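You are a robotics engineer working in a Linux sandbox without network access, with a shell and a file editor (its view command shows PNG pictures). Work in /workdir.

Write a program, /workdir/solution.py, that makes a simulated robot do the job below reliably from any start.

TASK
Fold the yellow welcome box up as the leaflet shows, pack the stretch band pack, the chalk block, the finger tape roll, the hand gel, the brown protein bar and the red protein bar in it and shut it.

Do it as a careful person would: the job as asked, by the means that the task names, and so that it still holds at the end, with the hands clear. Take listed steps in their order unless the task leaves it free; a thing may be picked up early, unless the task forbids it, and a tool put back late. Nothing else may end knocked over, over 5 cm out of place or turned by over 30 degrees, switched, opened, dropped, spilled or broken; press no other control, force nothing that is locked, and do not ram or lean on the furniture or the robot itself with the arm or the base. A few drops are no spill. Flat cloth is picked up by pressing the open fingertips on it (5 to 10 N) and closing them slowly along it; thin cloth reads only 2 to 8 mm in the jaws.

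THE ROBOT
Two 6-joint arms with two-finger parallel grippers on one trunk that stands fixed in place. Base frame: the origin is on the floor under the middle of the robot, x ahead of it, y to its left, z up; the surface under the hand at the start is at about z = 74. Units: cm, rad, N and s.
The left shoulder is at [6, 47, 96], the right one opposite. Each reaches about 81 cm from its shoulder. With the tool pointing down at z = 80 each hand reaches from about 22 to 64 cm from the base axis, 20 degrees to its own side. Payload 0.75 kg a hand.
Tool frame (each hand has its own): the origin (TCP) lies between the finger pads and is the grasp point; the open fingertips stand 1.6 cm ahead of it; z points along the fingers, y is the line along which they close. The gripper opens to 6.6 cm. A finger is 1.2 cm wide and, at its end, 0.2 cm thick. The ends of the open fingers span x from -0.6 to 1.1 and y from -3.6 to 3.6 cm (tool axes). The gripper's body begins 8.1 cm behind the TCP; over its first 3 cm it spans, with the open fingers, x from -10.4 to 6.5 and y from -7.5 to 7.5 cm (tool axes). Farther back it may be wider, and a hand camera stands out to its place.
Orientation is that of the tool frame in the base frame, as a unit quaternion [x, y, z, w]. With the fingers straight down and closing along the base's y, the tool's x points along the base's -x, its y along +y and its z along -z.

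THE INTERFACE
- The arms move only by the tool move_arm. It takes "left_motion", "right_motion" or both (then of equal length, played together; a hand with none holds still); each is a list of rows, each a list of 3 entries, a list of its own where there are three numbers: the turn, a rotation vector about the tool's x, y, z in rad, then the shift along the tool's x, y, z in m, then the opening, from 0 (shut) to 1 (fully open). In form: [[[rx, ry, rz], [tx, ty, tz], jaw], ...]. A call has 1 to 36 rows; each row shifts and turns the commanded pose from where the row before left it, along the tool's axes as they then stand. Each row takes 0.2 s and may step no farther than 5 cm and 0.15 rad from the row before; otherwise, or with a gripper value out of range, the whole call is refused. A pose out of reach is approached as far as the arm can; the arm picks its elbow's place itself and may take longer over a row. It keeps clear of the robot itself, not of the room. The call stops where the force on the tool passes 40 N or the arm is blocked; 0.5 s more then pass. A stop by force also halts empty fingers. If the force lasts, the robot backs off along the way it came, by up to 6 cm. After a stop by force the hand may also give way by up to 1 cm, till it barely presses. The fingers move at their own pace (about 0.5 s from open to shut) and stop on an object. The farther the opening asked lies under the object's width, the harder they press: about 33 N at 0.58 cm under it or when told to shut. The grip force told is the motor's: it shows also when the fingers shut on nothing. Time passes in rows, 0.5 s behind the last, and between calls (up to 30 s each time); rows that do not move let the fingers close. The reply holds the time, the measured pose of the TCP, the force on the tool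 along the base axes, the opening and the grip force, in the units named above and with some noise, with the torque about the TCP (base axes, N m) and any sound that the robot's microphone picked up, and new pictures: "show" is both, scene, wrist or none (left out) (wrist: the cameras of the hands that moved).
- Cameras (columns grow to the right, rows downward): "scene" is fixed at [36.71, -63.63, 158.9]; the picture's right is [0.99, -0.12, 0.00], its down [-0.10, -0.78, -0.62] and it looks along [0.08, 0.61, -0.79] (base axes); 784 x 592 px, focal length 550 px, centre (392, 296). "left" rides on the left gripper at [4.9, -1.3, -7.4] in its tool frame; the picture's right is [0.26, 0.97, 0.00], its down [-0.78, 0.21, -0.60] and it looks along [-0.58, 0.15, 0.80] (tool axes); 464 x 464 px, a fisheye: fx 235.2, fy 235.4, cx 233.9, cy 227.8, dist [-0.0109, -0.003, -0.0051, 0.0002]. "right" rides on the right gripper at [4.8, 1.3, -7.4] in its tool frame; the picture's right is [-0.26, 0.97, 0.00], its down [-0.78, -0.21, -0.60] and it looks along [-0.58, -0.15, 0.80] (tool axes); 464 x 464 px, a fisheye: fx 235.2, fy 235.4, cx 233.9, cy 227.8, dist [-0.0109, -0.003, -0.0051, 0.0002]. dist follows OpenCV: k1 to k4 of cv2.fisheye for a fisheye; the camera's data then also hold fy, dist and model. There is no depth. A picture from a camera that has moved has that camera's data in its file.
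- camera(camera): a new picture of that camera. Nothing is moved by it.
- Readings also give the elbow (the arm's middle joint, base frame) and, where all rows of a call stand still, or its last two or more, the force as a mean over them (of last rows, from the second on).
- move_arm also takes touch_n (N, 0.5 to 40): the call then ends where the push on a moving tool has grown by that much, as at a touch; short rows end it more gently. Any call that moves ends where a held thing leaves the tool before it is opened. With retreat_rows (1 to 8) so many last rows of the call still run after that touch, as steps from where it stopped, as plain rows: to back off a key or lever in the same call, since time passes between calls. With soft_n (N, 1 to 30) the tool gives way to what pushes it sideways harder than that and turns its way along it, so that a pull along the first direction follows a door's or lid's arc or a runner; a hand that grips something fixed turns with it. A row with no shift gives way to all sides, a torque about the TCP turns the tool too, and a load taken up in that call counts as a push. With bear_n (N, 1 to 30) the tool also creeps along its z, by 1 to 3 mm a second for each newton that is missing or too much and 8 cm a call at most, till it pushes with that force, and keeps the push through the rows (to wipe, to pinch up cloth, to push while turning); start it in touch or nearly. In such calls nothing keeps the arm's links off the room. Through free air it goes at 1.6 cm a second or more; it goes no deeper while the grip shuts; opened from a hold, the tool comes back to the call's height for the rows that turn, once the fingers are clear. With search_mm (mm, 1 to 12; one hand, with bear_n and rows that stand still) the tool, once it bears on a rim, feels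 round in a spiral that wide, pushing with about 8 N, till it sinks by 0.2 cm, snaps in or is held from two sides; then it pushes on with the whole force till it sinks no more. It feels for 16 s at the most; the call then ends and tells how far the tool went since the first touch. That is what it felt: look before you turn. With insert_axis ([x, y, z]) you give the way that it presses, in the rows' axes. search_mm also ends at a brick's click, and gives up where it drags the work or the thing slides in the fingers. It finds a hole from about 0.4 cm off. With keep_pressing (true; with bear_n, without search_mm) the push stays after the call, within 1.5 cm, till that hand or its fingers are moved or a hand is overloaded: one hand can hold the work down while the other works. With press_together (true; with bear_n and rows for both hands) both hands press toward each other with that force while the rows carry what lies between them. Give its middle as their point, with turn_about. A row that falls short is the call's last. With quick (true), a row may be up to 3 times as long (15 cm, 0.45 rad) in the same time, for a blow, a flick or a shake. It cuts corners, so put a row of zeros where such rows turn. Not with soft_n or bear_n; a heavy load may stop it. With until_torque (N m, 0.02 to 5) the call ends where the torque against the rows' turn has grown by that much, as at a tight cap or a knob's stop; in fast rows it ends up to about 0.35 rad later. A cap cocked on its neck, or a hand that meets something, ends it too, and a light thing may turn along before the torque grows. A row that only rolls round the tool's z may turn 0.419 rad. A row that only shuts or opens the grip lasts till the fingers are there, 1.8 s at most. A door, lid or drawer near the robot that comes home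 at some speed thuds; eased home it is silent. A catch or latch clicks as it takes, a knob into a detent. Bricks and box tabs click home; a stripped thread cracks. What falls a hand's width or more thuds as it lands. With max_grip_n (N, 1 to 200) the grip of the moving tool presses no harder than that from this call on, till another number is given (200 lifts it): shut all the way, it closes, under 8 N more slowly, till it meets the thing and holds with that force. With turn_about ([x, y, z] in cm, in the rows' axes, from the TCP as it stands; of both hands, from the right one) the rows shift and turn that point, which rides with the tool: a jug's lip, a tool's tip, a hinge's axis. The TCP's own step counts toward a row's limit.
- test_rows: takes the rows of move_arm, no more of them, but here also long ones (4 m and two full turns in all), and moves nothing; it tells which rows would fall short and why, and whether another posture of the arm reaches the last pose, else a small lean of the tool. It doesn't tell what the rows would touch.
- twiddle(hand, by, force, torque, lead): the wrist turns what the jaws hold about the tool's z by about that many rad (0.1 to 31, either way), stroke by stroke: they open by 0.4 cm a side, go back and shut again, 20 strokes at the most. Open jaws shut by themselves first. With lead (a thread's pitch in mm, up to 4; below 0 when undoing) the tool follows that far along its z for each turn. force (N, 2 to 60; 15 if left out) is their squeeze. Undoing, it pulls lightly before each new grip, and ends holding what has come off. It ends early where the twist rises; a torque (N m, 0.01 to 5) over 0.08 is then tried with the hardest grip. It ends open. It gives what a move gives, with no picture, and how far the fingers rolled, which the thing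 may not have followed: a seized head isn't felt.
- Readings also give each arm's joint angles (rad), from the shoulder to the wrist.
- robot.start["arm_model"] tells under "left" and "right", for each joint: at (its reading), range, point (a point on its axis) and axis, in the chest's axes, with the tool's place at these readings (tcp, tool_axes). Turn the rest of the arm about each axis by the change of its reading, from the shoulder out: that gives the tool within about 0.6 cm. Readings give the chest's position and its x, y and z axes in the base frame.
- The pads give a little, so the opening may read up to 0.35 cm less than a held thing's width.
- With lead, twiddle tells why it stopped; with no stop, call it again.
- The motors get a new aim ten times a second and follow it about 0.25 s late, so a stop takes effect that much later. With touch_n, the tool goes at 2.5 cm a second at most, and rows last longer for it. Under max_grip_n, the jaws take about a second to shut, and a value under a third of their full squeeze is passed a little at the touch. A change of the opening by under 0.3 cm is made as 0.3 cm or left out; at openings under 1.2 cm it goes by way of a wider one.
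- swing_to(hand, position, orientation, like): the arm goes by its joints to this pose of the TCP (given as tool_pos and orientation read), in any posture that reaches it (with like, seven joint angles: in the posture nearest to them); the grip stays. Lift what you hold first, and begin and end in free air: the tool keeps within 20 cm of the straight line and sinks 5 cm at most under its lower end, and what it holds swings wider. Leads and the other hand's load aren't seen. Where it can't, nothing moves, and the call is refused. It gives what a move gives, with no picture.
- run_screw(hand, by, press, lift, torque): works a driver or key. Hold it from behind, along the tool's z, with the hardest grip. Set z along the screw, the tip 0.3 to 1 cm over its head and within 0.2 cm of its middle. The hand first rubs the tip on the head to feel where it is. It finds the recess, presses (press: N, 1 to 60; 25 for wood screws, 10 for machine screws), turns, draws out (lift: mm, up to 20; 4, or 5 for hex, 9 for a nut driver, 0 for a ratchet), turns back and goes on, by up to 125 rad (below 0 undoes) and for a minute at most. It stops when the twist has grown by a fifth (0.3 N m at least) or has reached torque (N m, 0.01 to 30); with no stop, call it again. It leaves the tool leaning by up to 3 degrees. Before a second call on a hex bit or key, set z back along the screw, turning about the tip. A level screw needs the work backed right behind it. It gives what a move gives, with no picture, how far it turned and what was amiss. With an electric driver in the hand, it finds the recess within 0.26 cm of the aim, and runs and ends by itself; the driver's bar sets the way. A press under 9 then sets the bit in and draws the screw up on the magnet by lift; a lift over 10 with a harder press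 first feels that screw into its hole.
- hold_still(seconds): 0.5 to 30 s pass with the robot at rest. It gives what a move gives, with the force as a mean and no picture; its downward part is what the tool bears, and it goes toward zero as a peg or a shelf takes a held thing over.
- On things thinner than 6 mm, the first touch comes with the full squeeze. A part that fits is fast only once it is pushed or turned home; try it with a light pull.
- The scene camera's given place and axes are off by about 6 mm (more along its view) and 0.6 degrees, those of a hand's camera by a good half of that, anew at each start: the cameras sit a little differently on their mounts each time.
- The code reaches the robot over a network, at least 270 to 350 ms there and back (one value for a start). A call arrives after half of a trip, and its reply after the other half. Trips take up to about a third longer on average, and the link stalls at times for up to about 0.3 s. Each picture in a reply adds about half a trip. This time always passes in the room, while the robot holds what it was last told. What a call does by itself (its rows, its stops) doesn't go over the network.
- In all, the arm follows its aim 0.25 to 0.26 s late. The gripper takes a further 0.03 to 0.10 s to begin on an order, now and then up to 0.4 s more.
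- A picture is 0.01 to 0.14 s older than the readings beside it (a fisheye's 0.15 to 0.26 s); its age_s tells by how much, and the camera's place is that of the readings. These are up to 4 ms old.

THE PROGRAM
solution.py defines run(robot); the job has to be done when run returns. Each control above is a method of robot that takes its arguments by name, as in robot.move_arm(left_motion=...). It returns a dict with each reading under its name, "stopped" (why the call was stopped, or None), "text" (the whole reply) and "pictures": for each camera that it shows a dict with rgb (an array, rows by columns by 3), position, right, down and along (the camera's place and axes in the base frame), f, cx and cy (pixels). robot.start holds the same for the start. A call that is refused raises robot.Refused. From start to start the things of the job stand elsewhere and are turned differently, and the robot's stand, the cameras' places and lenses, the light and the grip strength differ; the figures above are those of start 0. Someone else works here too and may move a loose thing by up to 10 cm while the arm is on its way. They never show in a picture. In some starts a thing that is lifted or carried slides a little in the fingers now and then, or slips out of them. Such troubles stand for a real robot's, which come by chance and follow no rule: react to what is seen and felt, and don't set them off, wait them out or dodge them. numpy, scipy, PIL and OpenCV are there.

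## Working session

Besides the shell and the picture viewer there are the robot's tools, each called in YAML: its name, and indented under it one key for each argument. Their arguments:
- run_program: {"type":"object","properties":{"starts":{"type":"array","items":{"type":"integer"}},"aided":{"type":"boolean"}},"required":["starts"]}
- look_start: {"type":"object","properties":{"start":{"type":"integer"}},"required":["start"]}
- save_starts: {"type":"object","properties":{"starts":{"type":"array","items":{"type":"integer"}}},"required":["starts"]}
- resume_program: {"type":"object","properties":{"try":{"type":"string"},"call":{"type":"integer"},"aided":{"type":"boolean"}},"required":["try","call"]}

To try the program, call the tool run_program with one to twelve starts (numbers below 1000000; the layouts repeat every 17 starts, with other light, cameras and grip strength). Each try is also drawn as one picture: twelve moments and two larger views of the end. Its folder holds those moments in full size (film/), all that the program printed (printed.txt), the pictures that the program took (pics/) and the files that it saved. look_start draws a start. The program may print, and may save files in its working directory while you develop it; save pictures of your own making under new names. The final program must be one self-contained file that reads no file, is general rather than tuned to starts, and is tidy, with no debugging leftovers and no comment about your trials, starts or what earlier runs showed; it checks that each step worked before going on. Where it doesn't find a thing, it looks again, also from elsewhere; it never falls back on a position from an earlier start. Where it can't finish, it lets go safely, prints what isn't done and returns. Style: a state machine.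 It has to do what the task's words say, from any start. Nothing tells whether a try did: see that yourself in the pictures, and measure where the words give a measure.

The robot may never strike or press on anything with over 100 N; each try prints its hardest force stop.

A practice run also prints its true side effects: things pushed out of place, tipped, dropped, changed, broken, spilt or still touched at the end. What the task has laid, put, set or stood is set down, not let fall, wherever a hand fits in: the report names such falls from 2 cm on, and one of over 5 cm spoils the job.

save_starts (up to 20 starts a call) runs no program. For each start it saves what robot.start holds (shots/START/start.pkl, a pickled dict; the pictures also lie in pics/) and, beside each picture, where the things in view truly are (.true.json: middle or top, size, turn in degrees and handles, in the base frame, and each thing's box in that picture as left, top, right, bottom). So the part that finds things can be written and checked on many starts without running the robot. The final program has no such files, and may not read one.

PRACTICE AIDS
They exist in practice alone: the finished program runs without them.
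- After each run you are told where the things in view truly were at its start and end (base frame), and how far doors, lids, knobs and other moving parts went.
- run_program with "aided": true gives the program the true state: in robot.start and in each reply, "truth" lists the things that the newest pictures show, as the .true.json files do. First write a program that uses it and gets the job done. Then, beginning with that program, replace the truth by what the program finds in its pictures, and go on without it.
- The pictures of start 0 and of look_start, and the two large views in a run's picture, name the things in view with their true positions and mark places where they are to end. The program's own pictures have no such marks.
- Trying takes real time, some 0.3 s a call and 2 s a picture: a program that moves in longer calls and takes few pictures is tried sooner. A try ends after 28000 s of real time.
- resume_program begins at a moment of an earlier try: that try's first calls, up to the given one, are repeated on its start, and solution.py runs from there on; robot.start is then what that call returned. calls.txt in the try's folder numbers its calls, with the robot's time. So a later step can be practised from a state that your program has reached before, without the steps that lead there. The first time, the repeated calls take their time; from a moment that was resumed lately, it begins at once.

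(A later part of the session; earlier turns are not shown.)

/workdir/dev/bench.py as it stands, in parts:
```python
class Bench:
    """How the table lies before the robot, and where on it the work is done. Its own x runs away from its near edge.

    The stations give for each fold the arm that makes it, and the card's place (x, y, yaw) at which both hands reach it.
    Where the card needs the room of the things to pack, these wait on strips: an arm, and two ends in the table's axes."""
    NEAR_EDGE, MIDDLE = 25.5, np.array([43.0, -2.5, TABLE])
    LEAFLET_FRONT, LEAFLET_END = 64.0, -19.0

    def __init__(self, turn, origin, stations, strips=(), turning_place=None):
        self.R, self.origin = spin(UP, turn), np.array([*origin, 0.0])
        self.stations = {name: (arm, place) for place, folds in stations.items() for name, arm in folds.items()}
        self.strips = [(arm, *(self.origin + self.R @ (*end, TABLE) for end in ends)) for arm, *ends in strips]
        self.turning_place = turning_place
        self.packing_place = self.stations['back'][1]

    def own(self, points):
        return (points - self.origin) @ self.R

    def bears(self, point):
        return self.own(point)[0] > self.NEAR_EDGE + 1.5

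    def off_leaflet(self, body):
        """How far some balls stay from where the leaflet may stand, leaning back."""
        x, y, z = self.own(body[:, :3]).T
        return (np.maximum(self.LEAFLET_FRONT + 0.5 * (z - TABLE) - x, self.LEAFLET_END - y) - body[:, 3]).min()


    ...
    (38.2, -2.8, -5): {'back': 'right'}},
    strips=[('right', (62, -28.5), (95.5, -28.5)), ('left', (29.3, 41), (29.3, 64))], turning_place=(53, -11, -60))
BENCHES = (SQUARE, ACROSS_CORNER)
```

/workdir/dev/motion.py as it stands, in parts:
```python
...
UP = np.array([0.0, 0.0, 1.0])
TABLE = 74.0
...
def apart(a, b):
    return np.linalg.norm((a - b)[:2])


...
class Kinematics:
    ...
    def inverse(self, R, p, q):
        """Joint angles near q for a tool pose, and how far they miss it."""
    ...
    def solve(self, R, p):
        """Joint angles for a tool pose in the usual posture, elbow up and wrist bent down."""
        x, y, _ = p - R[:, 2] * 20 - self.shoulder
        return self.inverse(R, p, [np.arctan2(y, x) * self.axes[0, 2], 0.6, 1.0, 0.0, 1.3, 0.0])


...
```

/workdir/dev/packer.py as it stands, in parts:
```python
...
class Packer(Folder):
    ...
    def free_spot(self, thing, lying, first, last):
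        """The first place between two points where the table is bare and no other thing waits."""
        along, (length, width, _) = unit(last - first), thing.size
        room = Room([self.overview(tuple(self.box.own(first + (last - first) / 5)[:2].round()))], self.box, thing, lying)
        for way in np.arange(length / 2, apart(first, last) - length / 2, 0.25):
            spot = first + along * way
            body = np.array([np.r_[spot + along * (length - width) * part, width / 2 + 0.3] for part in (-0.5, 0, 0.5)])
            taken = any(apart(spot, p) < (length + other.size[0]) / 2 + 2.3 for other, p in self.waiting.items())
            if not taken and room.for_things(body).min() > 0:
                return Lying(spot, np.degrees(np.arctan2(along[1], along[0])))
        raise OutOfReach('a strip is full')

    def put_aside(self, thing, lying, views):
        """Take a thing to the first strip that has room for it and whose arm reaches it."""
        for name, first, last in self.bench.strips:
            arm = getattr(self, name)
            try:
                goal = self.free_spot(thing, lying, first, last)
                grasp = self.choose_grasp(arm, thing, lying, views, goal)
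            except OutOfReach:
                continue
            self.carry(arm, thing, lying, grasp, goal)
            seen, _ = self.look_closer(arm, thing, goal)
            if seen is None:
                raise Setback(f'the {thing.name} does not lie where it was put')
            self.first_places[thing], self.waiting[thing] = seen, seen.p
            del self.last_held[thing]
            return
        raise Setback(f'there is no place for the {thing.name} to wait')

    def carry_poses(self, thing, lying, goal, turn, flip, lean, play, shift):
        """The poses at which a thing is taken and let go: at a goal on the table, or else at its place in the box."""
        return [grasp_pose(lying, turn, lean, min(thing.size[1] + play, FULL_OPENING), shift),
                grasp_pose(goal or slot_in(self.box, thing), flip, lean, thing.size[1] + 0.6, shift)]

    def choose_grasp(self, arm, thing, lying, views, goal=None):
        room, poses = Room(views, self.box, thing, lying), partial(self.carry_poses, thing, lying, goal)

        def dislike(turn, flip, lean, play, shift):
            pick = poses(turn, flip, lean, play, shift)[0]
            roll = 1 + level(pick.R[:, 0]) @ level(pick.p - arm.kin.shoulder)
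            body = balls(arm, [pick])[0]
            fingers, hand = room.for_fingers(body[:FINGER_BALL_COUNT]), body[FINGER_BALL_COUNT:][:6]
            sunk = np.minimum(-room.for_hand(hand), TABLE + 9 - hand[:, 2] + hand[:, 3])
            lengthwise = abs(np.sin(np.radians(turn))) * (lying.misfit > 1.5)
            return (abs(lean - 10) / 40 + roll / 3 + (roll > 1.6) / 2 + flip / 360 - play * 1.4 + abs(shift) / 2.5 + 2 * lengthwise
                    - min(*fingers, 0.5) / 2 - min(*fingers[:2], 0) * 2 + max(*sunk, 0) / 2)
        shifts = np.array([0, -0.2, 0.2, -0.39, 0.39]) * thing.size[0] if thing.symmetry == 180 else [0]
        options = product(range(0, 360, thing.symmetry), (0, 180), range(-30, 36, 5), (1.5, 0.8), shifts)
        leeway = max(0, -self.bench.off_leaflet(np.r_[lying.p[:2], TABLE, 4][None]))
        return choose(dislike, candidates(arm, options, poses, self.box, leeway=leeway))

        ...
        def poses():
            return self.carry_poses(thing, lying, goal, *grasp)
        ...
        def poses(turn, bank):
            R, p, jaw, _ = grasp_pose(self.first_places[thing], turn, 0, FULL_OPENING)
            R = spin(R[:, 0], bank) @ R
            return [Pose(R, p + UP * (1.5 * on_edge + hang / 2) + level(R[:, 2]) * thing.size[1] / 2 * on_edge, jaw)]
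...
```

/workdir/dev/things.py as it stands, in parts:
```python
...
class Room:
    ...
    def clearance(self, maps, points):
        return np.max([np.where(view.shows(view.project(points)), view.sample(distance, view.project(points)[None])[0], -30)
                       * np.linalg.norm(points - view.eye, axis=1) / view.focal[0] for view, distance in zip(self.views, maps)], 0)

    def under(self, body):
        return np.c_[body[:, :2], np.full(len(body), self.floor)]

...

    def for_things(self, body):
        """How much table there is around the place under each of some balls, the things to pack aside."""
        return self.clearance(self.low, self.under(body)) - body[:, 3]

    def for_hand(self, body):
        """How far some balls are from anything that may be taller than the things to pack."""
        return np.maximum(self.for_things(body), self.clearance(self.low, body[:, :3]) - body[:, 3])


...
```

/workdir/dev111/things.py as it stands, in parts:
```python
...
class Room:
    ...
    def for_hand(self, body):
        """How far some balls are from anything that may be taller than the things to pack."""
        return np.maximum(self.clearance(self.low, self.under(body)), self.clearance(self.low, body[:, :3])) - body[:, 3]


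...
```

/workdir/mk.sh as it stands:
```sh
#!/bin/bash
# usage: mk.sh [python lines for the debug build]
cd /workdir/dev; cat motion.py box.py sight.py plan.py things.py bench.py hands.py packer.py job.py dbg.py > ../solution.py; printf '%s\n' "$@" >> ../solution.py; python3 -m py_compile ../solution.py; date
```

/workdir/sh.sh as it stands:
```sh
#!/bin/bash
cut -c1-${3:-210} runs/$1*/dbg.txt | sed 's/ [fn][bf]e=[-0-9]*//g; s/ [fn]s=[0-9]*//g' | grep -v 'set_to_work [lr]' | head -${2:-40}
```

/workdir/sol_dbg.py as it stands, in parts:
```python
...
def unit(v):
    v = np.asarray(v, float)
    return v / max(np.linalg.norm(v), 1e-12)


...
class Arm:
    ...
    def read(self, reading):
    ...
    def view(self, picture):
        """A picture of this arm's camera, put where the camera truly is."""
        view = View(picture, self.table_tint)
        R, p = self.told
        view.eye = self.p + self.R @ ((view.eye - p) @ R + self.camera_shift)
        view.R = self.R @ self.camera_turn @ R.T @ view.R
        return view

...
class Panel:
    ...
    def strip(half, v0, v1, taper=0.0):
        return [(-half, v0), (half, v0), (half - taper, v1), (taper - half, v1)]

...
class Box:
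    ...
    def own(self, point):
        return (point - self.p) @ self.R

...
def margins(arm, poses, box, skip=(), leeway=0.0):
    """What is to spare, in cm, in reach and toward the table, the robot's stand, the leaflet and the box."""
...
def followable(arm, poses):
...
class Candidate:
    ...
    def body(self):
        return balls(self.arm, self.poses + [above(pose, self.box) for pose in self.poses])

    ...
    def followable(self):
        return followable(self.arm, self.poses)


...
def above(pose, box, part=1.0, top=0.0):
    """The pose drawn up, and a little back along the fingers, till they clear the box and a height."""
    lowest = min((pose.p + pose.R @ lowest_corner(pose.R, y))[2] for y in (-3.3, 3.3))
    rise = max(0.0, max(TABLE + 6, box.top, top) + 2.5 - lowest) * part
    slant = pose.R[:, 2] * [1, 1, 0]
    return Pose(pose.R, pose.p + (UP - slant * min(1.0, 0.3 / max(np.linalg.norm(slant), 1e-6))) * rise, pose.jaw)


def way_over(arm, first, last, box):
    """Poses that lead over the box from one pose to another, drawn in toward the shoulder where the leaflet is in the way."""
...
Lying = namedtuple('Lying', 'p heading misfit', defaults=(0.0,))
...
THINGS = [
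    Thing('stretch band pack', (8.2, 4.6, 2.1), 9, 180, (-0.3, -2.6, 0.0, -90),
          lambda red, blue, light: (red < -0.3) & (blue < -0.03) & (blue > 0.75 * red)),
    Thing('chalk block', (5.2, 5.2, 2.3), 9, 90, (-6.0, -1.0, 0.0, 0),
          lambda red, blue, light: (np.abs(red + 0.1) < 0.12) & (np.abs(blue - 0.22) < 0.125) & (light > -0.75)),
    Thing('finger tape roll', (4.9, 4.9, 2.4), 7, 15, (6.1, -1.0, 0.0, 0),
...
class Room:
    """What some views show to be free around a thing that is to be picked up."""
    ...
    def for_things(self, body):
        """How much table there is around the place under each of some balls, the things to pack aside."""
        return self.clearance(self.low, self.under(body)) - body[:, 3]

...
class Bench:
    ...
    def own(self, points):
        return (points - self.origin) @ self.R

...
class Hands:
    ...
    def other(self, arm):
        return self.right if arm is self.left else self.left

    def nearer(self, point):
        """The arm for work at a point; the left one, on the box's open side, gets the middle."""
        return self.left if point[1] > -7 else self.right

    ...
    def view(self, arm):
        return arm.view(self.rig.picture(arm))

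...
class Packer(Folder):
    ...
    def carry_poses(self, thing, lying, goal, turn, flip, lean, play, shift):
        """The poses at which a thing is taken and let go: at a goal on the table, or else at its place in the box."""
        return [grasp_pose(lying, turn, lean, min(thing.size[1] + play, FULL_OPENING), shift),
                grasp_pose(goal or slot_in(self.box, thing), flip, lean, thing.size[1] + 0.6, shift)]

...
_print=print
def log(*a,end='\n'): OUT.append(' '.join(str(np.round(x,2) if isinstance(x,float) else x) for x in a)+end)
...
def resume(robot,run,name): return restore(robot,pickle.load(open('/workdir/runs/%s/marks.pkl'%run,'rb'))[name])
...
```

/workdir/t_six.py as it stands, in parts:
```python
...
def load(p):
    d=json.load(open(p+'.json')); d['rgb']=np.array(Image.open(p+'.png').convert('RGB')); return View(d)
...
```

```bash
cd /workdir && cp solution.py sol_dbg.py && cat > t_aside.py <<'E'
import pickle,sys
exec(open('sol_dbg.py').read())
class Dummy:
    start={}
    class Refused(Exception): pass
run=sys.argv[1]; job=resume(Dummy(),run,sys.argv[2]); h=job.hands
L={r.get('n',0):r for r in pickle.load(open(f'runs/{run}/log.pkl','rb'))}
def vw(n,arm):
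    arm.read(L[n]); return arm.view(L[n]['pictures'][arm.name])
E
cat > /tmp/t.py <<'E'
exec(open('t_aside.py').read())
_print([ (n,list(r['pictures'])) for n,r in L.items() if r.get('pictures') and n>23])
v=vw(30,h.right); thing=THINGS[2]; lying=Lying(np.array([64.6,-10.3,74]),168,0.3)
room=Room([v],h.box,thing,lying); _,first,last=h.bench.strips[0]
for w in range(0,36,3): _print(w+62,room.for_things(np.r_[first+unit(last-first)*w,0][None]).round(1),end=' ')
_print({t.name:h.bench.own(p).round(1) for t,p in h.waiting.items()})
goal=Lying(first+unit(last-first)*23,-45)
for lean in (25,30,35):
  for turn in (210,225):
    P=h.carry_poses(thing,lying,goal,turn,0,lean,1.5,0); _print(lean,turn,[margins(h.right,[p],h.box).round(1) for p in P],followable(h.right,P))
cv2.imwrite('v/a.png',np.hstack([v.rgb[...,::-1],np.dstack([(room.low[0]>0).astype(np.uint8)*255]*3)]))
E
python3 /tmp/t.py 116_start6 clear_bench4
```

```text
[(25, ['right']), (28, ['left']), (30, ['right']), (32, ['left']), (34, ['left']), (38, ['left']), (43, ['left']), (51, ['left']), (53, ['left']), (56, ['right']), (58, ['right']), (63, ['right']), (71, ['right']), (73, ['right']), (75, ['right']), (78, ['right']), (83, ['right']), (90, ['right']), (92, ['right']), (96, ['right']), (98, ['right']), (100, ['right']), (102, ['right']), (104, ['left'])]
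62 [9.7] 65 [9.7] 68 [9.5] 71 [9.4] 74 [9.3] 77 [9.2] 80 [8.3] 83 [7.6] 86 [5.7] 89 [3.8] 92 [2.] 95 [0.2] {'red protein bar': array([29. , 46.7, 74. ]), 'brown protein bar': array([ 67.2, -28.6,  74. ]), 'hand gel': array([ 77.2, -28.6,  74. ])}
25 210 [array([-1. ,  3.8, 21.3,  3.8,  inf]), array([17.6,  3.8, 10.2,  1.1,  inf])] False
25 225 [array([-0.8,  3.8, 21.9,  2.9,  inf]), array([17.6,  3.8, 10.2,  1.1,  inf])] False
30 210 [array([ 0.1,  3.7, 21.8,  3.9,  inf]), array([18.7,  3.7,  9.6,  1.1,  inf])] False
30 225 [array([ 0.3,  3.7, 22.7,  2.9,  inf]), array([18.7,  3.7,  9.6,  1.1,  inf])] False
35 210 [array([ 1.1,  3.4, 21.6,  4. ,  inf]), array([19.8,  3.4,  9. ,  1.1,  inf])] False
35 225 [array([ 1.4,  3.4, 22.6,  2.9,  inf]), array([19.8,  3.4,  9. ,  1.1,  inf])] False
```

View /workdir/v/a.png

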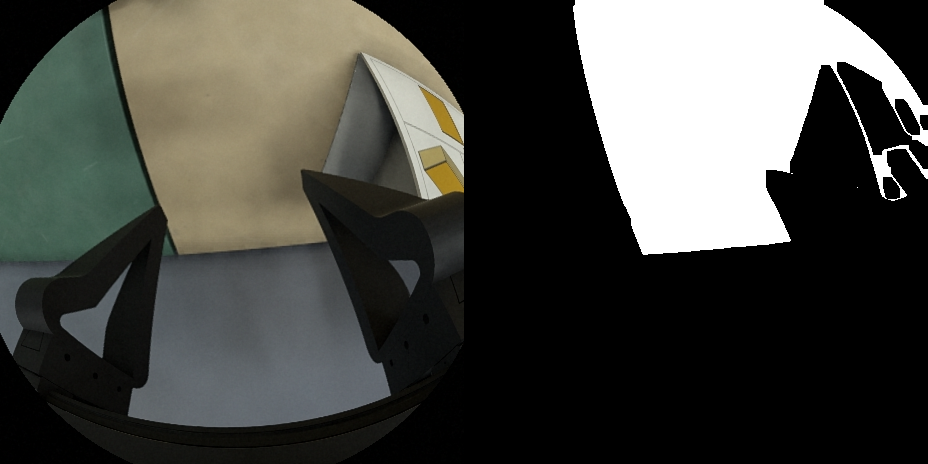

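```bash
cd /workdir && cat > ed.py <<'E'
def sub(f,a,b,n=1):
    s=open('/workdir/dev/'+f).read(); assert s.count(a)>=1,(f,a); assert n==0 or s.count(a)==n,(f,a,s.count(a)); open('/workdir/dev/'+f,'w').write(s.replace(a,b))
E
python3 - <<'E'
from ed import sub
f='packer.py'
sub(f,'''        along, (length, width, _) = unit(last - first), thing.size
''','''        along, (length, width, _) = unit(last - first), thing.size
        outline = np.array([along * u * length + np.cross(UP, along) * v * width for u, v in product((-0.5, 0, 0.5), (-0.6, 0.6))])
''')
sub(f,'''            body = np.array([np.r_[spot + along * (length - width) * part, width / 2 + 0.3] for part in (-0.5, 0, 0.5)])
            taken = any(apart(spot, p) < (length + other.size[0]) / 2 + 2.3 for other, p in self.waiting.items())
            if not taken and room.for_things(body).min() > 0:''','''            taken = any(apart(spot, p) < (length + other.size[0]) / 2 + 2.1 for other, p in self.waiting.items())
            if not taken and room.clearance(room.low, spot + outline).min() > 0:''')
sub('things.py','''    def for_things(self, body):
        """How much table there is around the place under each of some balls, the things to pack aside."""
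        return self.clearance(self.low, self.under(body)) - body[:, 3]

''','')
sub('things.py','''        return np.maximum(self.for_things(body), self.clearance(self.low, body[:, :3]) - body[:, 3])''','''        return np.maximum(self.clearance(self.low, self.under(body)), self.clearance(self.low, body[:, :3])) - body[:, 3]''')
sub(f,'goal, turn, flip, lean, play, shift):','goal, turn, flip, lean, righting, play, shift):')
sub(f,'flip, lean, thing.size[1] + 0.6, shift)]','flip, lean - righting, thing.size[1] + 0.6, shift)]')
sub(f,'''        def dislike(turn, flip, lean, play, shift):
            pick = poses(turn, flip, lean, play, shift)[0]''','''        def dislike(turn, flip, lean, righting, play, shift):
            pick = poses(turn, flip, lean, righting, play, shift)[0]''')
sub(f,'''                    - min(*fingers, 0.5) / 2''','''                    + righting / 30 - min(*fingers, 0.5) / 2''')
sub(f,'range(-30, 36, 5), (1.5, 0.8), shifts)','range(-30, 36, 5), (0, 18) if goal else (0,), (1.5, 0.8), shifts)')
sub('bench.py','(62, -28.5), (95.5, -28.5)','(61.5, -28.5), (96, -28.5)')
E
./mk.sh "STOP_AT='turn_ears'" "TRIES=3" "RESUME=('116_start6','clear_bench4')"
```

```text
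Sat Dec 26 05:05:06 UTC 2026
```

resume_program:
  try: "116_start6"
  call: 90
  aided: true

```text
start 6: the program ran to its end; ended at 469 s after 115 calls; force stops 3, the hardest at 52 N; side effects: none; picture: runs/117_start6/film.png
truly, at the start (base frame, cm): yellow welcome box middle [27.8, -27.5, 74.1], turned 130.0 degrees; stretch band pack middle [58.0, 0.4, 75.0], turned -52.0 degrees; yellow welcome box inside top [27.7, -27.6, 74.3], turned 130.0 degrees; chalk block middle [53.7, -7.7, 75.1], turned -145.0 degrees; finger tape roll middle [64.0, -9.6, 75.2], turned -128.0 degrees; hand gel middle [52.1, -18.4, 75.0], turned -43.0 degrees; brown protein bar middle [38.8, -1.3, 74.9], turned -34.0 degrees; red protein bar middle [45.5, 1.5, 74.9], turned -38.0 degrees; yellow welcome box left side middle [36.4, -37.7, 74.1], turned to 0.0 degrees (shut 90.0, open 0.0); yellow welcome box left front ear middle [45.0, -30.5, 74.1], turned to -0.0 degrees (shut 90.0, open 0.0); box leaflet middle [59.5, -46.1, 87.3], turned -146.0 degrees; yellow welcome box left back ear middle [27.8, -45.0, 74.1], turned to 0.0 degrees (shut 90.0, open 0.0); yellow welcome box front wall middle [36.5, -20.1, 74.1], turned to -0.0 degrees (shut 90.0, open 0.0); yellow welcome box right front ear middle [27.8, -10.0, 74.1], turned to -0.0 degrees (shut 90.0, open 0.0); yellow welcome box back wall middle [19.0, -34.8, 74.1], turned to -0.0 degrees (shut 90.0, open 0.0); yellow welcome box wall top middle [38.9, -18.1, 74.1], turned to -0.0 degrees (shut 90.0, open 0.0)
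truly, at the end (base frame, cm): yellow welcome box middle [27.8, -27.5, 74.1], turned 130.0 degrees; stretch band pack middle [58.0, 0.4, 75.0], turned -52.0 degrees; yellow welcome box inside top [27.7, -27.6, 74.3], turned 130.0 degrees; chalk block middle [52.6, -7.1, 75.1], turned -145.0 degrees; finger tape roll middle [39.6, -72.8, 75.2], turned 166.0 degrees; hand gel middle [34.8, -68.4, 75.0], turned -44.0 degrees; brown protein bar middle [27.4, -61.2, 74.9], turned -43.0 degrees; red protein bar middle [52.6, 18.8, 74.9], turned 46.0 degrees; yellow welcome box left side middle [36.4, -37.7, 74.1], turned to 0.0 degrees (shut 90.0, open 0.0); yellow welcome box left back ear middle [27.8, -45.0, 74.1], turned to 0.0 degrees (shut 90.0, open 0.0); yellow welcome box left front ear middle [45.0, -30.5, 74.1], turned to -0.0 degrees (shut 90.0, open 0.0); yellow welcome box back wall middle [19.0, -34.8, 74.1], turned to -0.0 degrees (shut 90.0, open 0.0); yellow welcome box front wall middle [36.5, -20.1, 74.1], turned to -0.0 degrees (shut 90.0, open 0.0); yellow welcome box left lid wing middle [18.4, -51.5, 74.1], turned to 0.0 degrees (shut 90.0, open 0.0); yellow welcome box wall top middle [38.9, -18.1, 74.1], turned to -0.0 degrees (shut 90.0, open 0.0); box leaflet middle [59.5, -46.2, 87.3], turned -146.0 degrees
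truly, parts that move: yellow welcome box left side turns from 90 (shut) to 0 (open) degrees: 0 at the start, 0 to 0 on the way, 0 at the end; yellow welcome box left front ear turns from 90 (shut) to 0 (open) degrees: -0 at the start, -0 to -0 on the way, -0 at the end; yellow welcome box left back ear turns from 90 (shut) to 0 (open) degrees: 0 at the start, 0 to 0 on the way, 0 at the end; yellow welcome box front wall turns from 90 (shut) to 0 (open) degrees: -0 at the start, -0 to -0 on the way, -0 at the end; yellow welcome box right front ear turns from 90 (shut) to 0 (open) degrees: -0 at the start, -0 to -0 on the way, -0 at the end; yellow welcome box back wall turns from 90 (shut) to 0 (open) degrees: -0 at the start, -0 to -0 on the way, -0 at the end; yellow welcome box wall top turns from 90 (shut) to 0 (open) degrees: -0 at the start, -0 to -0 on the way, -0 at the end; yellow welcome box left lid wing turns from 90 (shut) to 0 (open) degrees: 0 at the start, 0 to 0 on the way, 0 at the end
#126 STOP stopped in row 36 (right hand): the force on the tool passed its limit at 52 N (the readings are from after the stop); the command
#126 clear_bench: an arm was stopped
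#157 STOP stopped in row 36 (right hand): the force on the tool passed its limit at 52 N (the readings are from after the stop); the command
#157 clear_bench: an arm was stopped
#190 STOP stopped in row 36 (right hand): the force on the tool passed its limit at 48 N (the readings are from after the stop); the command
#190 clear_bench: an arm was stopped
#203 Not done: the box is not folded up; the stretch band pack is not packed; the chalk block is not packed; the finger tape roll is not packed; the hand gel is not packed; the brown protein bar is not packed; the red protein bar is not packed; the lid is not shut
```

```bash
cd /workdir && ./sh.sh 117 44 170 | grep -v "^#[0-9]* p[iu].*F \[ *-\?[0-9]\. *-\?[0-9]\. *-\?[0-9]\.\]"; cp solution.py sol_dbg.py; cat > /tmp/t.py <<'E'
exec(open('t_aside.py').read())
for n in range(120,131):
    r=L[n]; _print(n,r['right_tool_pos'],r['right_wrist_force'],r['right_opening'],np.round(r['right_joint angles'],2),r['aim']['right'][1], r['stopped'])
E
python3 /tmp/t.py 117_start6 clear_bench5
```

```text
== MARK clear_bench #90 t=204
#94   I finger ([64.6, -10.3, 74.0], 168, 0.4) T ([64.0, -9.6, 75.2], -128.0, 0)
#96   choose choose_grasp [210, 0, 35, 18, 1.5, 0] [1.1] 2.8s
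#98   I finger ([64.6, -10.4, 74.0], 81, 0.2) T ([64.0, -9.6, 75.2], -128.0, 0)
#102   I finger ([64.7, -10.3, 74.0], 79, 0.2) T ([64.0, -9.6, 75.2], -128.0, 0)
#103 pick_up r d [-0.03 -0.19  0.  ] F [-10.  -8.   2.] op 6.55 
#104 pick_up r d [ 0.11 -0.18  0.07] F [-10.  -7.   3.] op 6.55 
#114   I finger ([38.9, -73.5, 74.0], 177, 0.3) T ([39.6, -72.8, 75.2], 166.0, 0)
== MARK clear_bench2 #114 t=264
#116   I chalk  ([54.2, -8.3, 74.0], 124, 0.5) T ([53.7, -7.7, 75.1], -145.0, 0)
#116   choose choose_grasp [270, 0, 15, 0, 1.5, 0] [1.1] 0.5s
#118   I chalk  ([54.4, -8.2, 74.0], 125, 0.9) T ([53.7, -7.7, 75.1], -145.0, 0)
#122   I chalk  ([54.6, -8.1, 74.0], 124, 1.0) T ([53.7, -7.7, 75.1], -145.0, 0)
!! #126 STOP stopped in row 36 (right hand): the force on the tool passed its limit at 52 N (the readings are from after the stop); the command
!! #126 clear_bench: an arm was stopped
#127 let_go r d [-0.07  0.01 -0.04] F [ 3. -2. -0.] op 5.15 
#141   V [ 27.75 -27.7 ] -50.9 q 1.0 {} T 27.8 -27.5 -50/0 
== MARK clear_bench3 #141 t=323
#147   S chalk  ([53.7, -7.9, 74.0], 125, 0.4) T ([53.2, -7.3, 75.1], -145.0, 0)
#149   choose choose_grasp [270, 0, 15, 0, 1.5, 0] [1.1] 0.6s
#151   I chalk  ([54.0, -7.7, 74.0], 125, 0.9) T ([53.2, -7.3, 75.1], -145.0, 0)
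#153   I chalk  ([54.1, -7.7, 74.0], 124, 1.1) T ([53.2, -7.3, 75.1], -145.0, 0)
!! #157 STOP stopped in row 36 (right hand): the force on the tool passed its limit at 52 N (the readings are from after the stop); the command
!! #157 clear_bench: an arm was stopped
#158 let_go r d [-0.01  0.    0.01] F [-10.   9.   4.] op 5.15 
#167 put_down r d [-0.12  0.1  -0.08] F [10.  8. -2.] op 6.60 
#172   V [ 27.77 -27.68] -50.9 q 0.99 {} T 27.8 -27.5 -50/0 
== MARK clear_bench4 #172 t=394
#178   S chalk  ([53.2, -7.7, 74.0], 124, 0.5) T ([52.8, -7.1, 75.1], -145.0, 0)Traceback (most recent call last):
  File "/tmp/t.py", line 1, in <module>
    exec(open('t_aside.py').read())
    ~~~~^^^^^^^^^^^^^^^^^^^^^^^^^^^
  File "<string>", line 6, in <module>
  File "<string>", line 2195, in resume
KeyError: 'clear_bench5'
```

View /workdir/runs/117_start6/film.png

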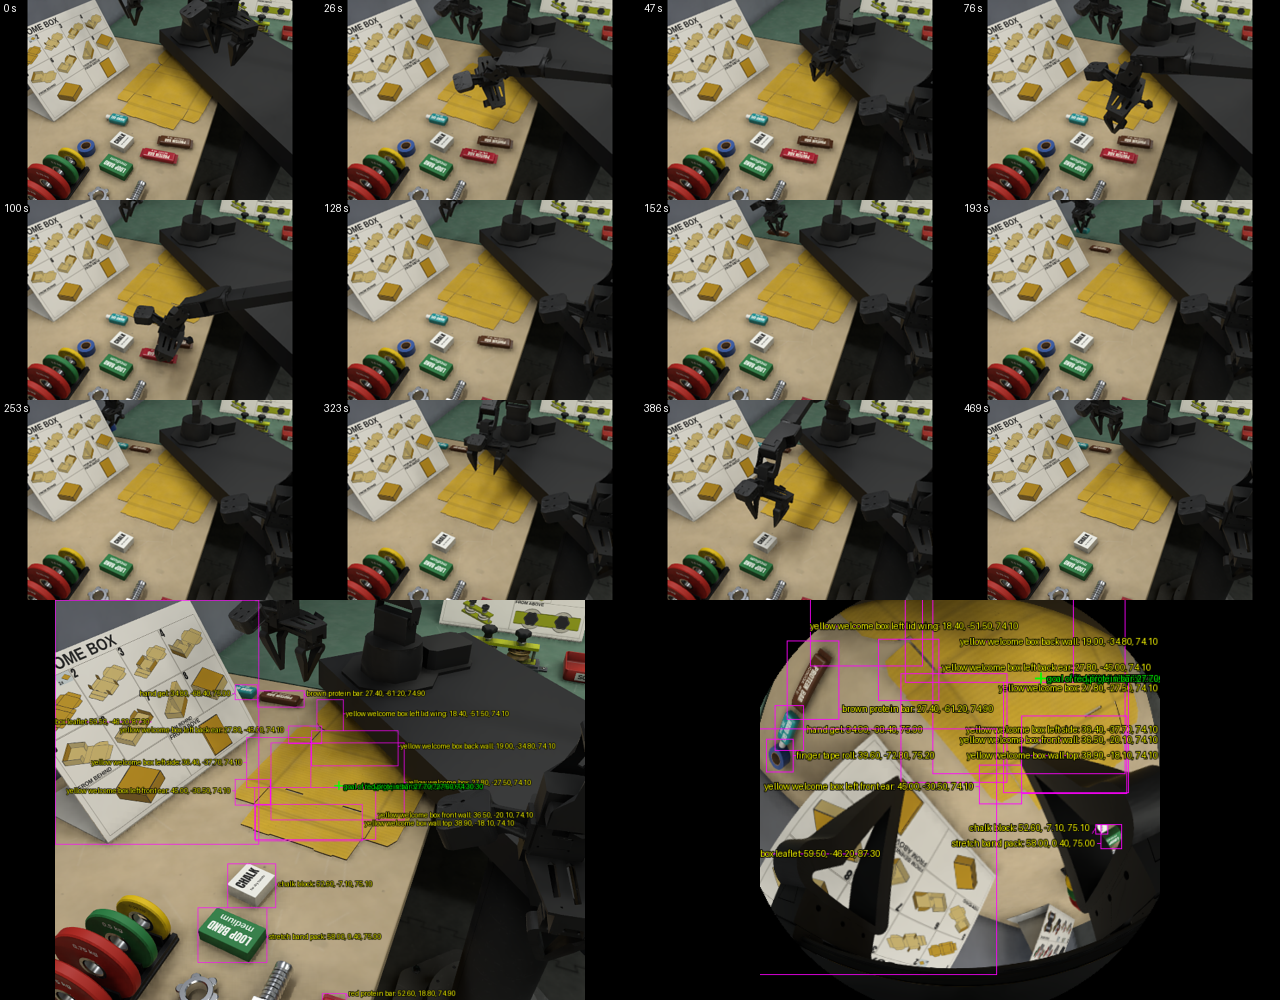

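```bash
cd /workdir && cat > /tmp/t.py <<'E'
exec(open('t_aside.py').read())
for n in range(124,130):
    r=L[n]; _print(n,r['right_tool_pos'],r['right_wrist_force'],r['right_opening'],np.round(r['right_joint angles'],2),r['aim']['right'][1], r['stopped'])
_print(L[126]['text'][:900])
a=h.right; _print(a.kin.limits.T, a.offset)
thing=THINGS[1]; lying=Lying(np.array([54.6,-8.1,74]),124,0.3); _,first,last=h.bench.strips[0]; goal=Lying(first+unit(last-first)*30,-45)
P=h.carry_poses(thing,lying,goal,270,0,15,0,1.5,0); a.q=a.kin.solve(*P[0][:2])[0]; q=a.q
for p in way_over(a,P[0],above(P[1],h.box),h.box):
    q,m=a.kin.inverse(p.R,p.p,q); _print(p.p.round(1),q.round(2),round(m,2),round(off_leaflet(a,p),1))
E
python3 /tmp/t.py 117_start6 clear_bench2
```

```text
124 [53.93, -7.08, 76.24] [-7.6, -6.6, 1.8] 6.6 [ 0.7   1.03  0.    0.9  -0.01  0.92  0.05] [54.45 -8.15 76.31] None
125 [53.97, -7.06, 76.17] [-3.6, -3.1, 2.0] 5.15 [ 0.7   1.04  0.    0.9  -0.01  0.92  0.04] [54.45 -8.15 76.31] None
126 [42.07, -75.22, 84.87] [-4.2, 4.3, 4.0] 5.15 [-0.65  0.37  0.    1.83 -0.03  0.69  0.11] [ 42.63 -77.24  84.29] stopped in row 36 (right hand): the force on the tool passed its limit at 52 N (the readings are from after the stop); the commanded pose is now the measured one
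127 [42.0, -75.21, 84.83] [2.6, -2.6, -0.4] 5.15 [-0.66  0.37  0.    1.83 -0.03  0.68  0.1 ] [ 41.39 -75.64  85.02] None
128 [41.98, -75.2, 84.82] [2.6, -1.5, 0.7] 5.15 [-0.66  0.37  0.    1.83 -0.03  0.68  0.1 ] [ 41.39 -75.64  85.02] None
129 [41.38, -74.69, 84.66] [-1.2, 0.8, -3.3] 5.15 [-0.66  0.37  0.    1.83 -0.03  0.72  0.1 ] [ 41.39 -75.64  85.02] None
time_s: 295.1
left_tool_pos: [32.82, 26.1, 94.35]
left_orientation: [0.338, 0.941, 0.011, 0.001]
left_wrist_force: [0.2, -0.5, 0.4]
left_torque: [-0.01, -0.03, 0.03]
left_opening: 6.58
left_gripper_force: 0.1
left_joint angles: [0.675, 0.017, 0.0, 1.95, -0.024, 1.182, -0.007]
left_elbow: [11.02, 43.01, 125.92]
right_tool_pos: [42.07, -75.22, 84.87]
right_orientation: [0.361, 0.924, -0.046, 0.121]
right_wrist_force: [-4.2, 4.3, 4.0]
right_torque: [-1.19, -1.51, -0.23]
right_opening: 5.15
right_gripper_force: 7.8
right_joint angles: [-0.654, 0.37, 0.0, 1.827, -0.031, 0.686, 0.112]
right_elbow: [19.0, -57.0, 121.8]
right joints allow a turn about the tool's z of: [2.967, -3.142]
chest position: [-0.01, 0.05, 96.0]
chest axes: [[1.0, 0.0, 0.0003], [0.0, 1.0, -0.0003], [-0.0003, 0.0003, 1.0]]
stops so far: 1, the hardest at 52 N
stopped in row 36 (right hand): the force on the tool passed its
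[[-3.05 -1.82  0.03 -3.05 -1.83 -3.05]
 [ 3.05  1.22  3.11  3.05  2.2   3.05]] [-0.01 -0.01  0.   -0.01  0.01  0.04]
[52.9 -9.3 84.3] [ 0.69  0.83  1.02 -0.03  1.03  0.1 ] 0.0 15.7
[ 55.3 -13.5  84.3] [ 0.61  0.81  1.06 -0.03  1.01  0.1 ] 0.0 11.6
[ 57.3 -17.8  84.4] [ 0.53  0.78  1.11 -0.03  0.99  0.11] 0.0 7.3
[ 58.9 -22.3  84.4] [ 0.44  0.76  1.15 -0.03  0.97  0.11] 0.0 3.2
[ 58.3 -27.6  86.5] [ 0.36  0.64  1.3  -0.03  0.94  0.11] 0.0 1.3
[ 56.1 -32.8  89.5] [ 0.29  0.48  1.47 -0.03  0.93  0.11] 0.0 0.8
[ 51.5 -38.   89.5] [ 0.21  0.31  1.75 -0.04  0.83  0.12] 0.0 0.7
[ 47.4 -42.2  89.5] [ 0.13  0.17  1.95 -0.04  0.76  0.13] 0.0 0.9
[ 44.9 -45.7  89.5] [ 0.05  0.09  2.06 -0.04  0.73  0.13] 0.0 0.6
[ 42.1 -48.7  89.5] [-0.03  0.01  2.16 -0.04  0.71  0.14] 0.0 0.7
[ 40.1 -51.3  89.5] [-0.11 -0.04  2.23 -0.05  0.69  0.14] 0.0 0.6
[ 37.8 -53.7  89.5] [-0.19 -0.09  2.29 -0.05  0.68  0.14] 0.0 0.8
[ 35.4 -55.7  89.5] [-0.27 -0.15  2.36 -0.05  0.68  0.14] 0.0 0.9
[ 32.9 -57.4  89.5] [-0.35 -0.21  2.42 -0.05  0.68  0.15] 0.0 1.4
[ 31.2 -59.1  89.4] [-0.43 -0.24  2.45 -0.05  0.68  0.15] 0.0 1.2
[ 32.8 -62.6  89.4] [-0.51 -0.14  2.35 -0.05  0.68  0.15] 0.0 0.8
[ 33.2 -65.9  89.3] [-0.59 -0.07  2.28 -0.05  0.68  0.14] 0.0 0.9
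[ 42.4 -77.   84.3] [-0.68  0.42  1.77 -0.04  0.69  0.14] 0.0 1.1
[ 42.4 -77.   84.3] [-0.68  0.42  1.77 -0.04  0.69  0.14] 0.0 1.1
```

```bash
cd /workdir && python3 - <<'E'
from ed import sub
sub('bench.py',"NEAR_EDGE, MIDDLE = 25.5, np.array([43.0, -2.5, TABLE])","NEAR_EDGE, WALL, MIDDLE = 25.5, 96.0, np.array([43.0, -2.5, TABLE])")
sub('bench.py','''    def off_leaflet(self, body):
        """How far some balls stay from where the leaflet may stand, leaning back."""
        x, y, z = self.own(body[:, :3]).T
        return (np.maximum(self.LEAFLET_FRONT + 0.5 * (z - TABLE) - x, self.LEAFLET_END - y) - body[:, 3]).min()
''','''    def elbow_room(self, body):
        """How far some balls stay from the wall behind the table, and from where the leaflet may stand, leaning back."""
        x, y, z = self.own(body[:, :3]).T
        off_leaflet = np.maximum(self.LEAFLET_FRONT + 0.5 * (z - TABLE) - x, self.LEAFLET_END - y)
        return (np.minimum(off_leaflet, self.WALL - x) - body[:, 3]).min()
''')
sub('bench.py',"strips=[('right', (61.5, -28.5), (96, -28.5)), ('left', (29.3, 41), (29.3, 64))]","strips=[('right', (68, -29.5), (94, -29.5)), ('left', (29.3, 41), (29.3, 76))]")
sub('plan.py','off_leaflet','elbow_room',0); sub('packer.py','off_leaflet','elbow_room',0)
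sub('packer.py','''        """Take a thing to the first strip that has room for it and whose arm reaches it."""
        for name, first, last in self.bench.strips:''','''        """Take a thing to the nearer arm's strip, or to the other if that one has no room or its arm no grasp."""
        for name, first, last in sorted(self.bench.strips, key=lambda strip: strip[0] != self.nearer(lying.p).name):''')
sub('packer.py','(0, 18) if goal else (0,)','(0, 12, 22) if goal else (0,)')
E
./mk.sh "STOP_AT='turn_ears'" "TRIES=3" "RESUME=('116_start6','clear_bench2')"
```

```text
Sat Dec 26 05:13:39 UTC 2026
```

resume_program:
  try: "116_start6"
  call: 51
  aided: true

```text
start 6: the program ran to its end; ended at 420 s after 138 calls; force stops 0; side effects: none; picture: runs/118_start6/film.png
truly, at the start (base frame, cm): yellow welcome box middle [27.8, -27.5, 74.1], turned 130.0 degrees; stretch band pack middle [58.0, 0.4, 75.0], turned -52.0 degrees; yellow welcome box inside top [27.7, -27.6, 74.3], turned 130.0 degrees; chalk block middle [53.7, -7.7, 75.1], turned -145.0 degrees; finger tape roll middle [64.0, -9.6, 75.2], turned -128.0 degrees; hand gel middle [52.1, -18.4, 75.0], turned -43.0 degrees; brown protein bar middle [38.8, -1.3, 74.9], turned -34.0 degrees; red protein bar middle [45.5, 1.5, 74.9], turned -38.0 degrees; yellow welcome box left side middle [36.4, -37.7, 74.1], turned to 0.0 degrees (shut 90.0, open 0.0); yellow welcome box left front ear middle [45.0, -30.5, 74.1], turned to -0.0 degrees (shut 90.0, open 0.0); box leaflet middle [59.5, -46.1, 87.3], turned -146.0 degrees; yellow welcome box left back ear middle [27.8, -45.0, 74.1], turned to 0.0 degrees (shut 90.0, open 0.0); yellow welcome box front wall middle [36.5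, -20.1, 74.1], turned to -0.0 degrees (shut 90.0, open 0.0); yellow welcome box right front ear middle [27.8, -10.0, 74.1], turned to -0.0 degrees (shut 90.0, open 0.0); yellow welcome box back wall middle [19.0, -34.8, 74.1], turned to -0.0 degrees (shut 90.0, open 0.0); yellow welcome box wall top middle [38.9, -18.1, 74.1], turned to -0.0 degrees (shut 90.0, open 0.0)
truly, at the end (base frame, cm): yellow welcome box middle [40.4, -15.1, 74.1], turned 131.0 degrees; stretch band pack middle [69.4, 35.3, 75.0], turned 44.0 degrees; yellow welcome box inside top [40.3, -15.2, 74.3], turned 131.0 degrees; chalk block middle [39.4, -73.7, 75.1], turned 136.0 degrees; finger tape roll middle [34.4, -69.4, 75.2], turned 159.0 degrees; hand gel middle [29.7, -64.7, 75.0], turned -44.0 degrees; brown protein bar middle [61.3, 27.3, 74.9], turned 46.0 degrees; red protein bar middle [52.6, 18.8, 74.9], turned 46.0 degrees; yellow welcome box left lid wing middle [31.2, -39.2, 74.2], turned to 0.2 degrees (shut 90.0, open 0.0); yellow welcome box left back ear middle [40.6, -32.6, 74.2], turned to 0.0 degrees (shut 90.0, open 0.0); yellow welcome box lid middle [23.4, -29.6, 74.2], turned to -0.0 degrees (shut 90.0, open 0.0); yellow welcome box back wall middle [31.7, -22.5, 74.2], turned to 0.0 degrees (shut 90.0, open 0.0); yellow welcome box lid flap middle [15.5, -36.4, 74.2], turned to 0.0 degrees (shut 90.0, open 0.0); yellow welcome box left side middle [49.1, -25.3, 74.2], turned to 0.2 degrees (shut 90.0, open 0.0); box leaflet middle [59.5, -46.1, 87.3], turned -146.0 degrees; yellow welcome box right front ear middle [40.2, 2.4, 74.2], turned to 0.0 degrees (shut 90.0, open 0.0)
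truly, parts that move: yellow welcome box left side turns from 90 (shut) to 0 (open) degrees: 0 at the start, 0 to 0.2 on the way, 0.2 at the end; yellow welcome box left front ear turns from 90 (shut) to 0 (open) degrees: -0 at the start, -0 to -0 on the way, 0 at the end; yellow welcome box left back ear turns from 90 (shut) to 0 (open) degrees: 0 at the start, 0 to 0 on the way, 0 at the end; yellow welcome box front wall turns from 90 (shut) to 0 (open) degrees: -0 at the start, -0 to -0 on the way, 0 at the end; yellow welcome box right front ear turns from 90 (shut) to 0 (open) degrees: -0 at the start, -0 to -0 on the way, 0 at the end; yellow welcome box back wall turns from 90 (shut) to 0 (open) degrees: -0 at the start, -0 to -0 on the way, 0 at the end; yellow welcome box wall top turns from 90 (shut) to 0 (open) degrees: -0 at the start, -0 to -0 on the way, 0 at the end; yellow welcome box left lid wing turns from 90 (shut) to 0 (open) degrees: 0 at the start, 0 to 0.2 on the way, 0.2 at the end
#172 crease_sides: a place is out of reach
#179 crease_sides: a place is out of reach
#186 crease_sides: a place is out of reach
#188 Not done: the box is not folded up; the stretch band pack is not packed; the chalk block is not packed; the finger tape roll is not packed; the hand gel is not packed; the brown protein bar is not packed; the red protein bar is not packed; the lid is not shut
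```

```bash
cd /workdir && ls && wc -l dev/*.py && cat mk.sh fin.sh st.sh sh.sh
```

```text
__pycache__
an1.py
an10.py
an11.py
an2.py
an3.py
an4.py
an5.py
an6.py
an7.py
an8.py
an9.py
crop.py
dev
dev111
dry.py
ed.py
ev.pkl
ev.py
evvar.py
f.txt
feas6.py
feas7.py
feas8.py
feas9.py
fin.sh
fmap.py
it0.py
lg.py
lib.py
mk.sh
mkset.py
mont.py
n.txt
o0.txt
o1.txt
off.py
ov.py
pics
pk.sh
pn.py
rect.py
rl.sh
runs
sets
sh.sh
shots
sol_dbg.py
solution.py
solution_111.py
st.sh
start0
t1.py
t10.py
t11.py
t12.py
t2.py
t3.py
t4.py
t5.py
t6.py
t7.py
t8.py
t9.py
t_aside.py
t_cal.py
t_cal2.py
t_fp.py
t_pick.py
t_see.py
t_six.py
tl.py
top2.py
topmap.py
v
vl.py
    73 dev/base0.py
    46 dev/bench.py
   130 dev/box.py
   147 dev/dbg.py
    27 dev/e1.py
    35 dev/e10.py
    29 dev/e11.py
    20 dev/e12.py
    11 dev/e2.py
    24 dev/e3.py
     7 dev/e4.py
    11 dev/e5.py
    17 dev/e6.py
    12 dev/e7.py
    13 dev/e8.py
    20 dev/e9.py
   595 dev/hands.py
   207 dev/hands_old1.py
   580 dev/hands_old10.py
   273 dev/hands_old2.py
   321 dev/hands_old3.py
   390 dev/hands_old4.py
   490 dev/hands_old5.py
   524 dev/hands_old6.py
   556 dev/hands_old7.py
   562 dev/hands_old8.py
   580 dev/hands_old9.py
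   221 dev/job.py
    24 dev/kin0.py
   292 dev/motion.py
    72 dev/p1.py
   245 dev/packer.py
   129 dev/packer_old1.py
   186 dev/packer_old2.py
   189 dev/packer_old3.py
   200 dev/packer_old4.py
   198 dev/plan.py
    70 dev/prim0.py
   242 dev/sight.py
   233 dev/sight_old1.py
    99 dev/things.py
    71 dev/things_old1.py
    72 dev/things_old2.py
    96 dev/things_old3.py
    26 dev/x1.py
    19 dev/x2.py
    20 dev/x3.py
     3 dev/x4.py
    19 dev/x5.py
     2 dev/x6.py
     6 dev/x7.py
  8434 total
#!/bin/bash
# usage: mk.sh [python lines for the debug build]
cd /workdir/dev; cat motion.py box.py sight.py plan.py things.py bench.py hands.py packer.py job.py dbg.py > ../solution.py; printf '%s\n' "$@" >> ../solution.py; python3 -m py_compile ../solution.py; date
#!/bin/bash
cd /workdir/dev; cat motion.py box.py sight.py plan.py things.py bench.py hands.py packer.py job.py > ../solution.py; python3 -m py_compile ../solution.py; wc ../solution.py; date
#!/bin/bash
# one line per try: troubles and roll results
for d in runs/$1*; do python3 - "$d" <<'P'
import sys,re
d=sys.argv[1]; L=open(d+'/dbg.txt').read().split('\n'); out=[]; mark=''
for l in L:
    if 'MARK' in l: mark=l.split()[2]
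    g=lambda k:(re.findall(r' %s=(-?\d+)'%k,l) or ['-'])[0]
    if ' V ' in l and mark=='raise_front' and "'front'" in l: out.append('s%s/%s'%(g('fs'),g('ns')))
    if ' V ' in l and mark.startswith('roll_front') and "'inner'" in l: out.append('f%s r%s i%s'%(g('front'),g('rim'),g('inner')))
    if 'heard' in l and 'click' in l: out.append('%dx click@%s'%(l.count('click'),mark[:4]))
    if l.startswith('!!') and 'packed and shut' not in l: out.append('['+l[3:75]+']')
print(d[5:],' '.join(out),re.findall(r't=\d+',' '.join(L))[-1])
P
done
#!/bin/bash
cut -c1-${3:-210} runs/$1*/dbg.txt | sed 's/ [fn][bf]e=[-0-9]*//g; s/ [fn]s=[0-9]*//g' | grep -v 'set_to_work [lr]' | head -${2:-40}
```

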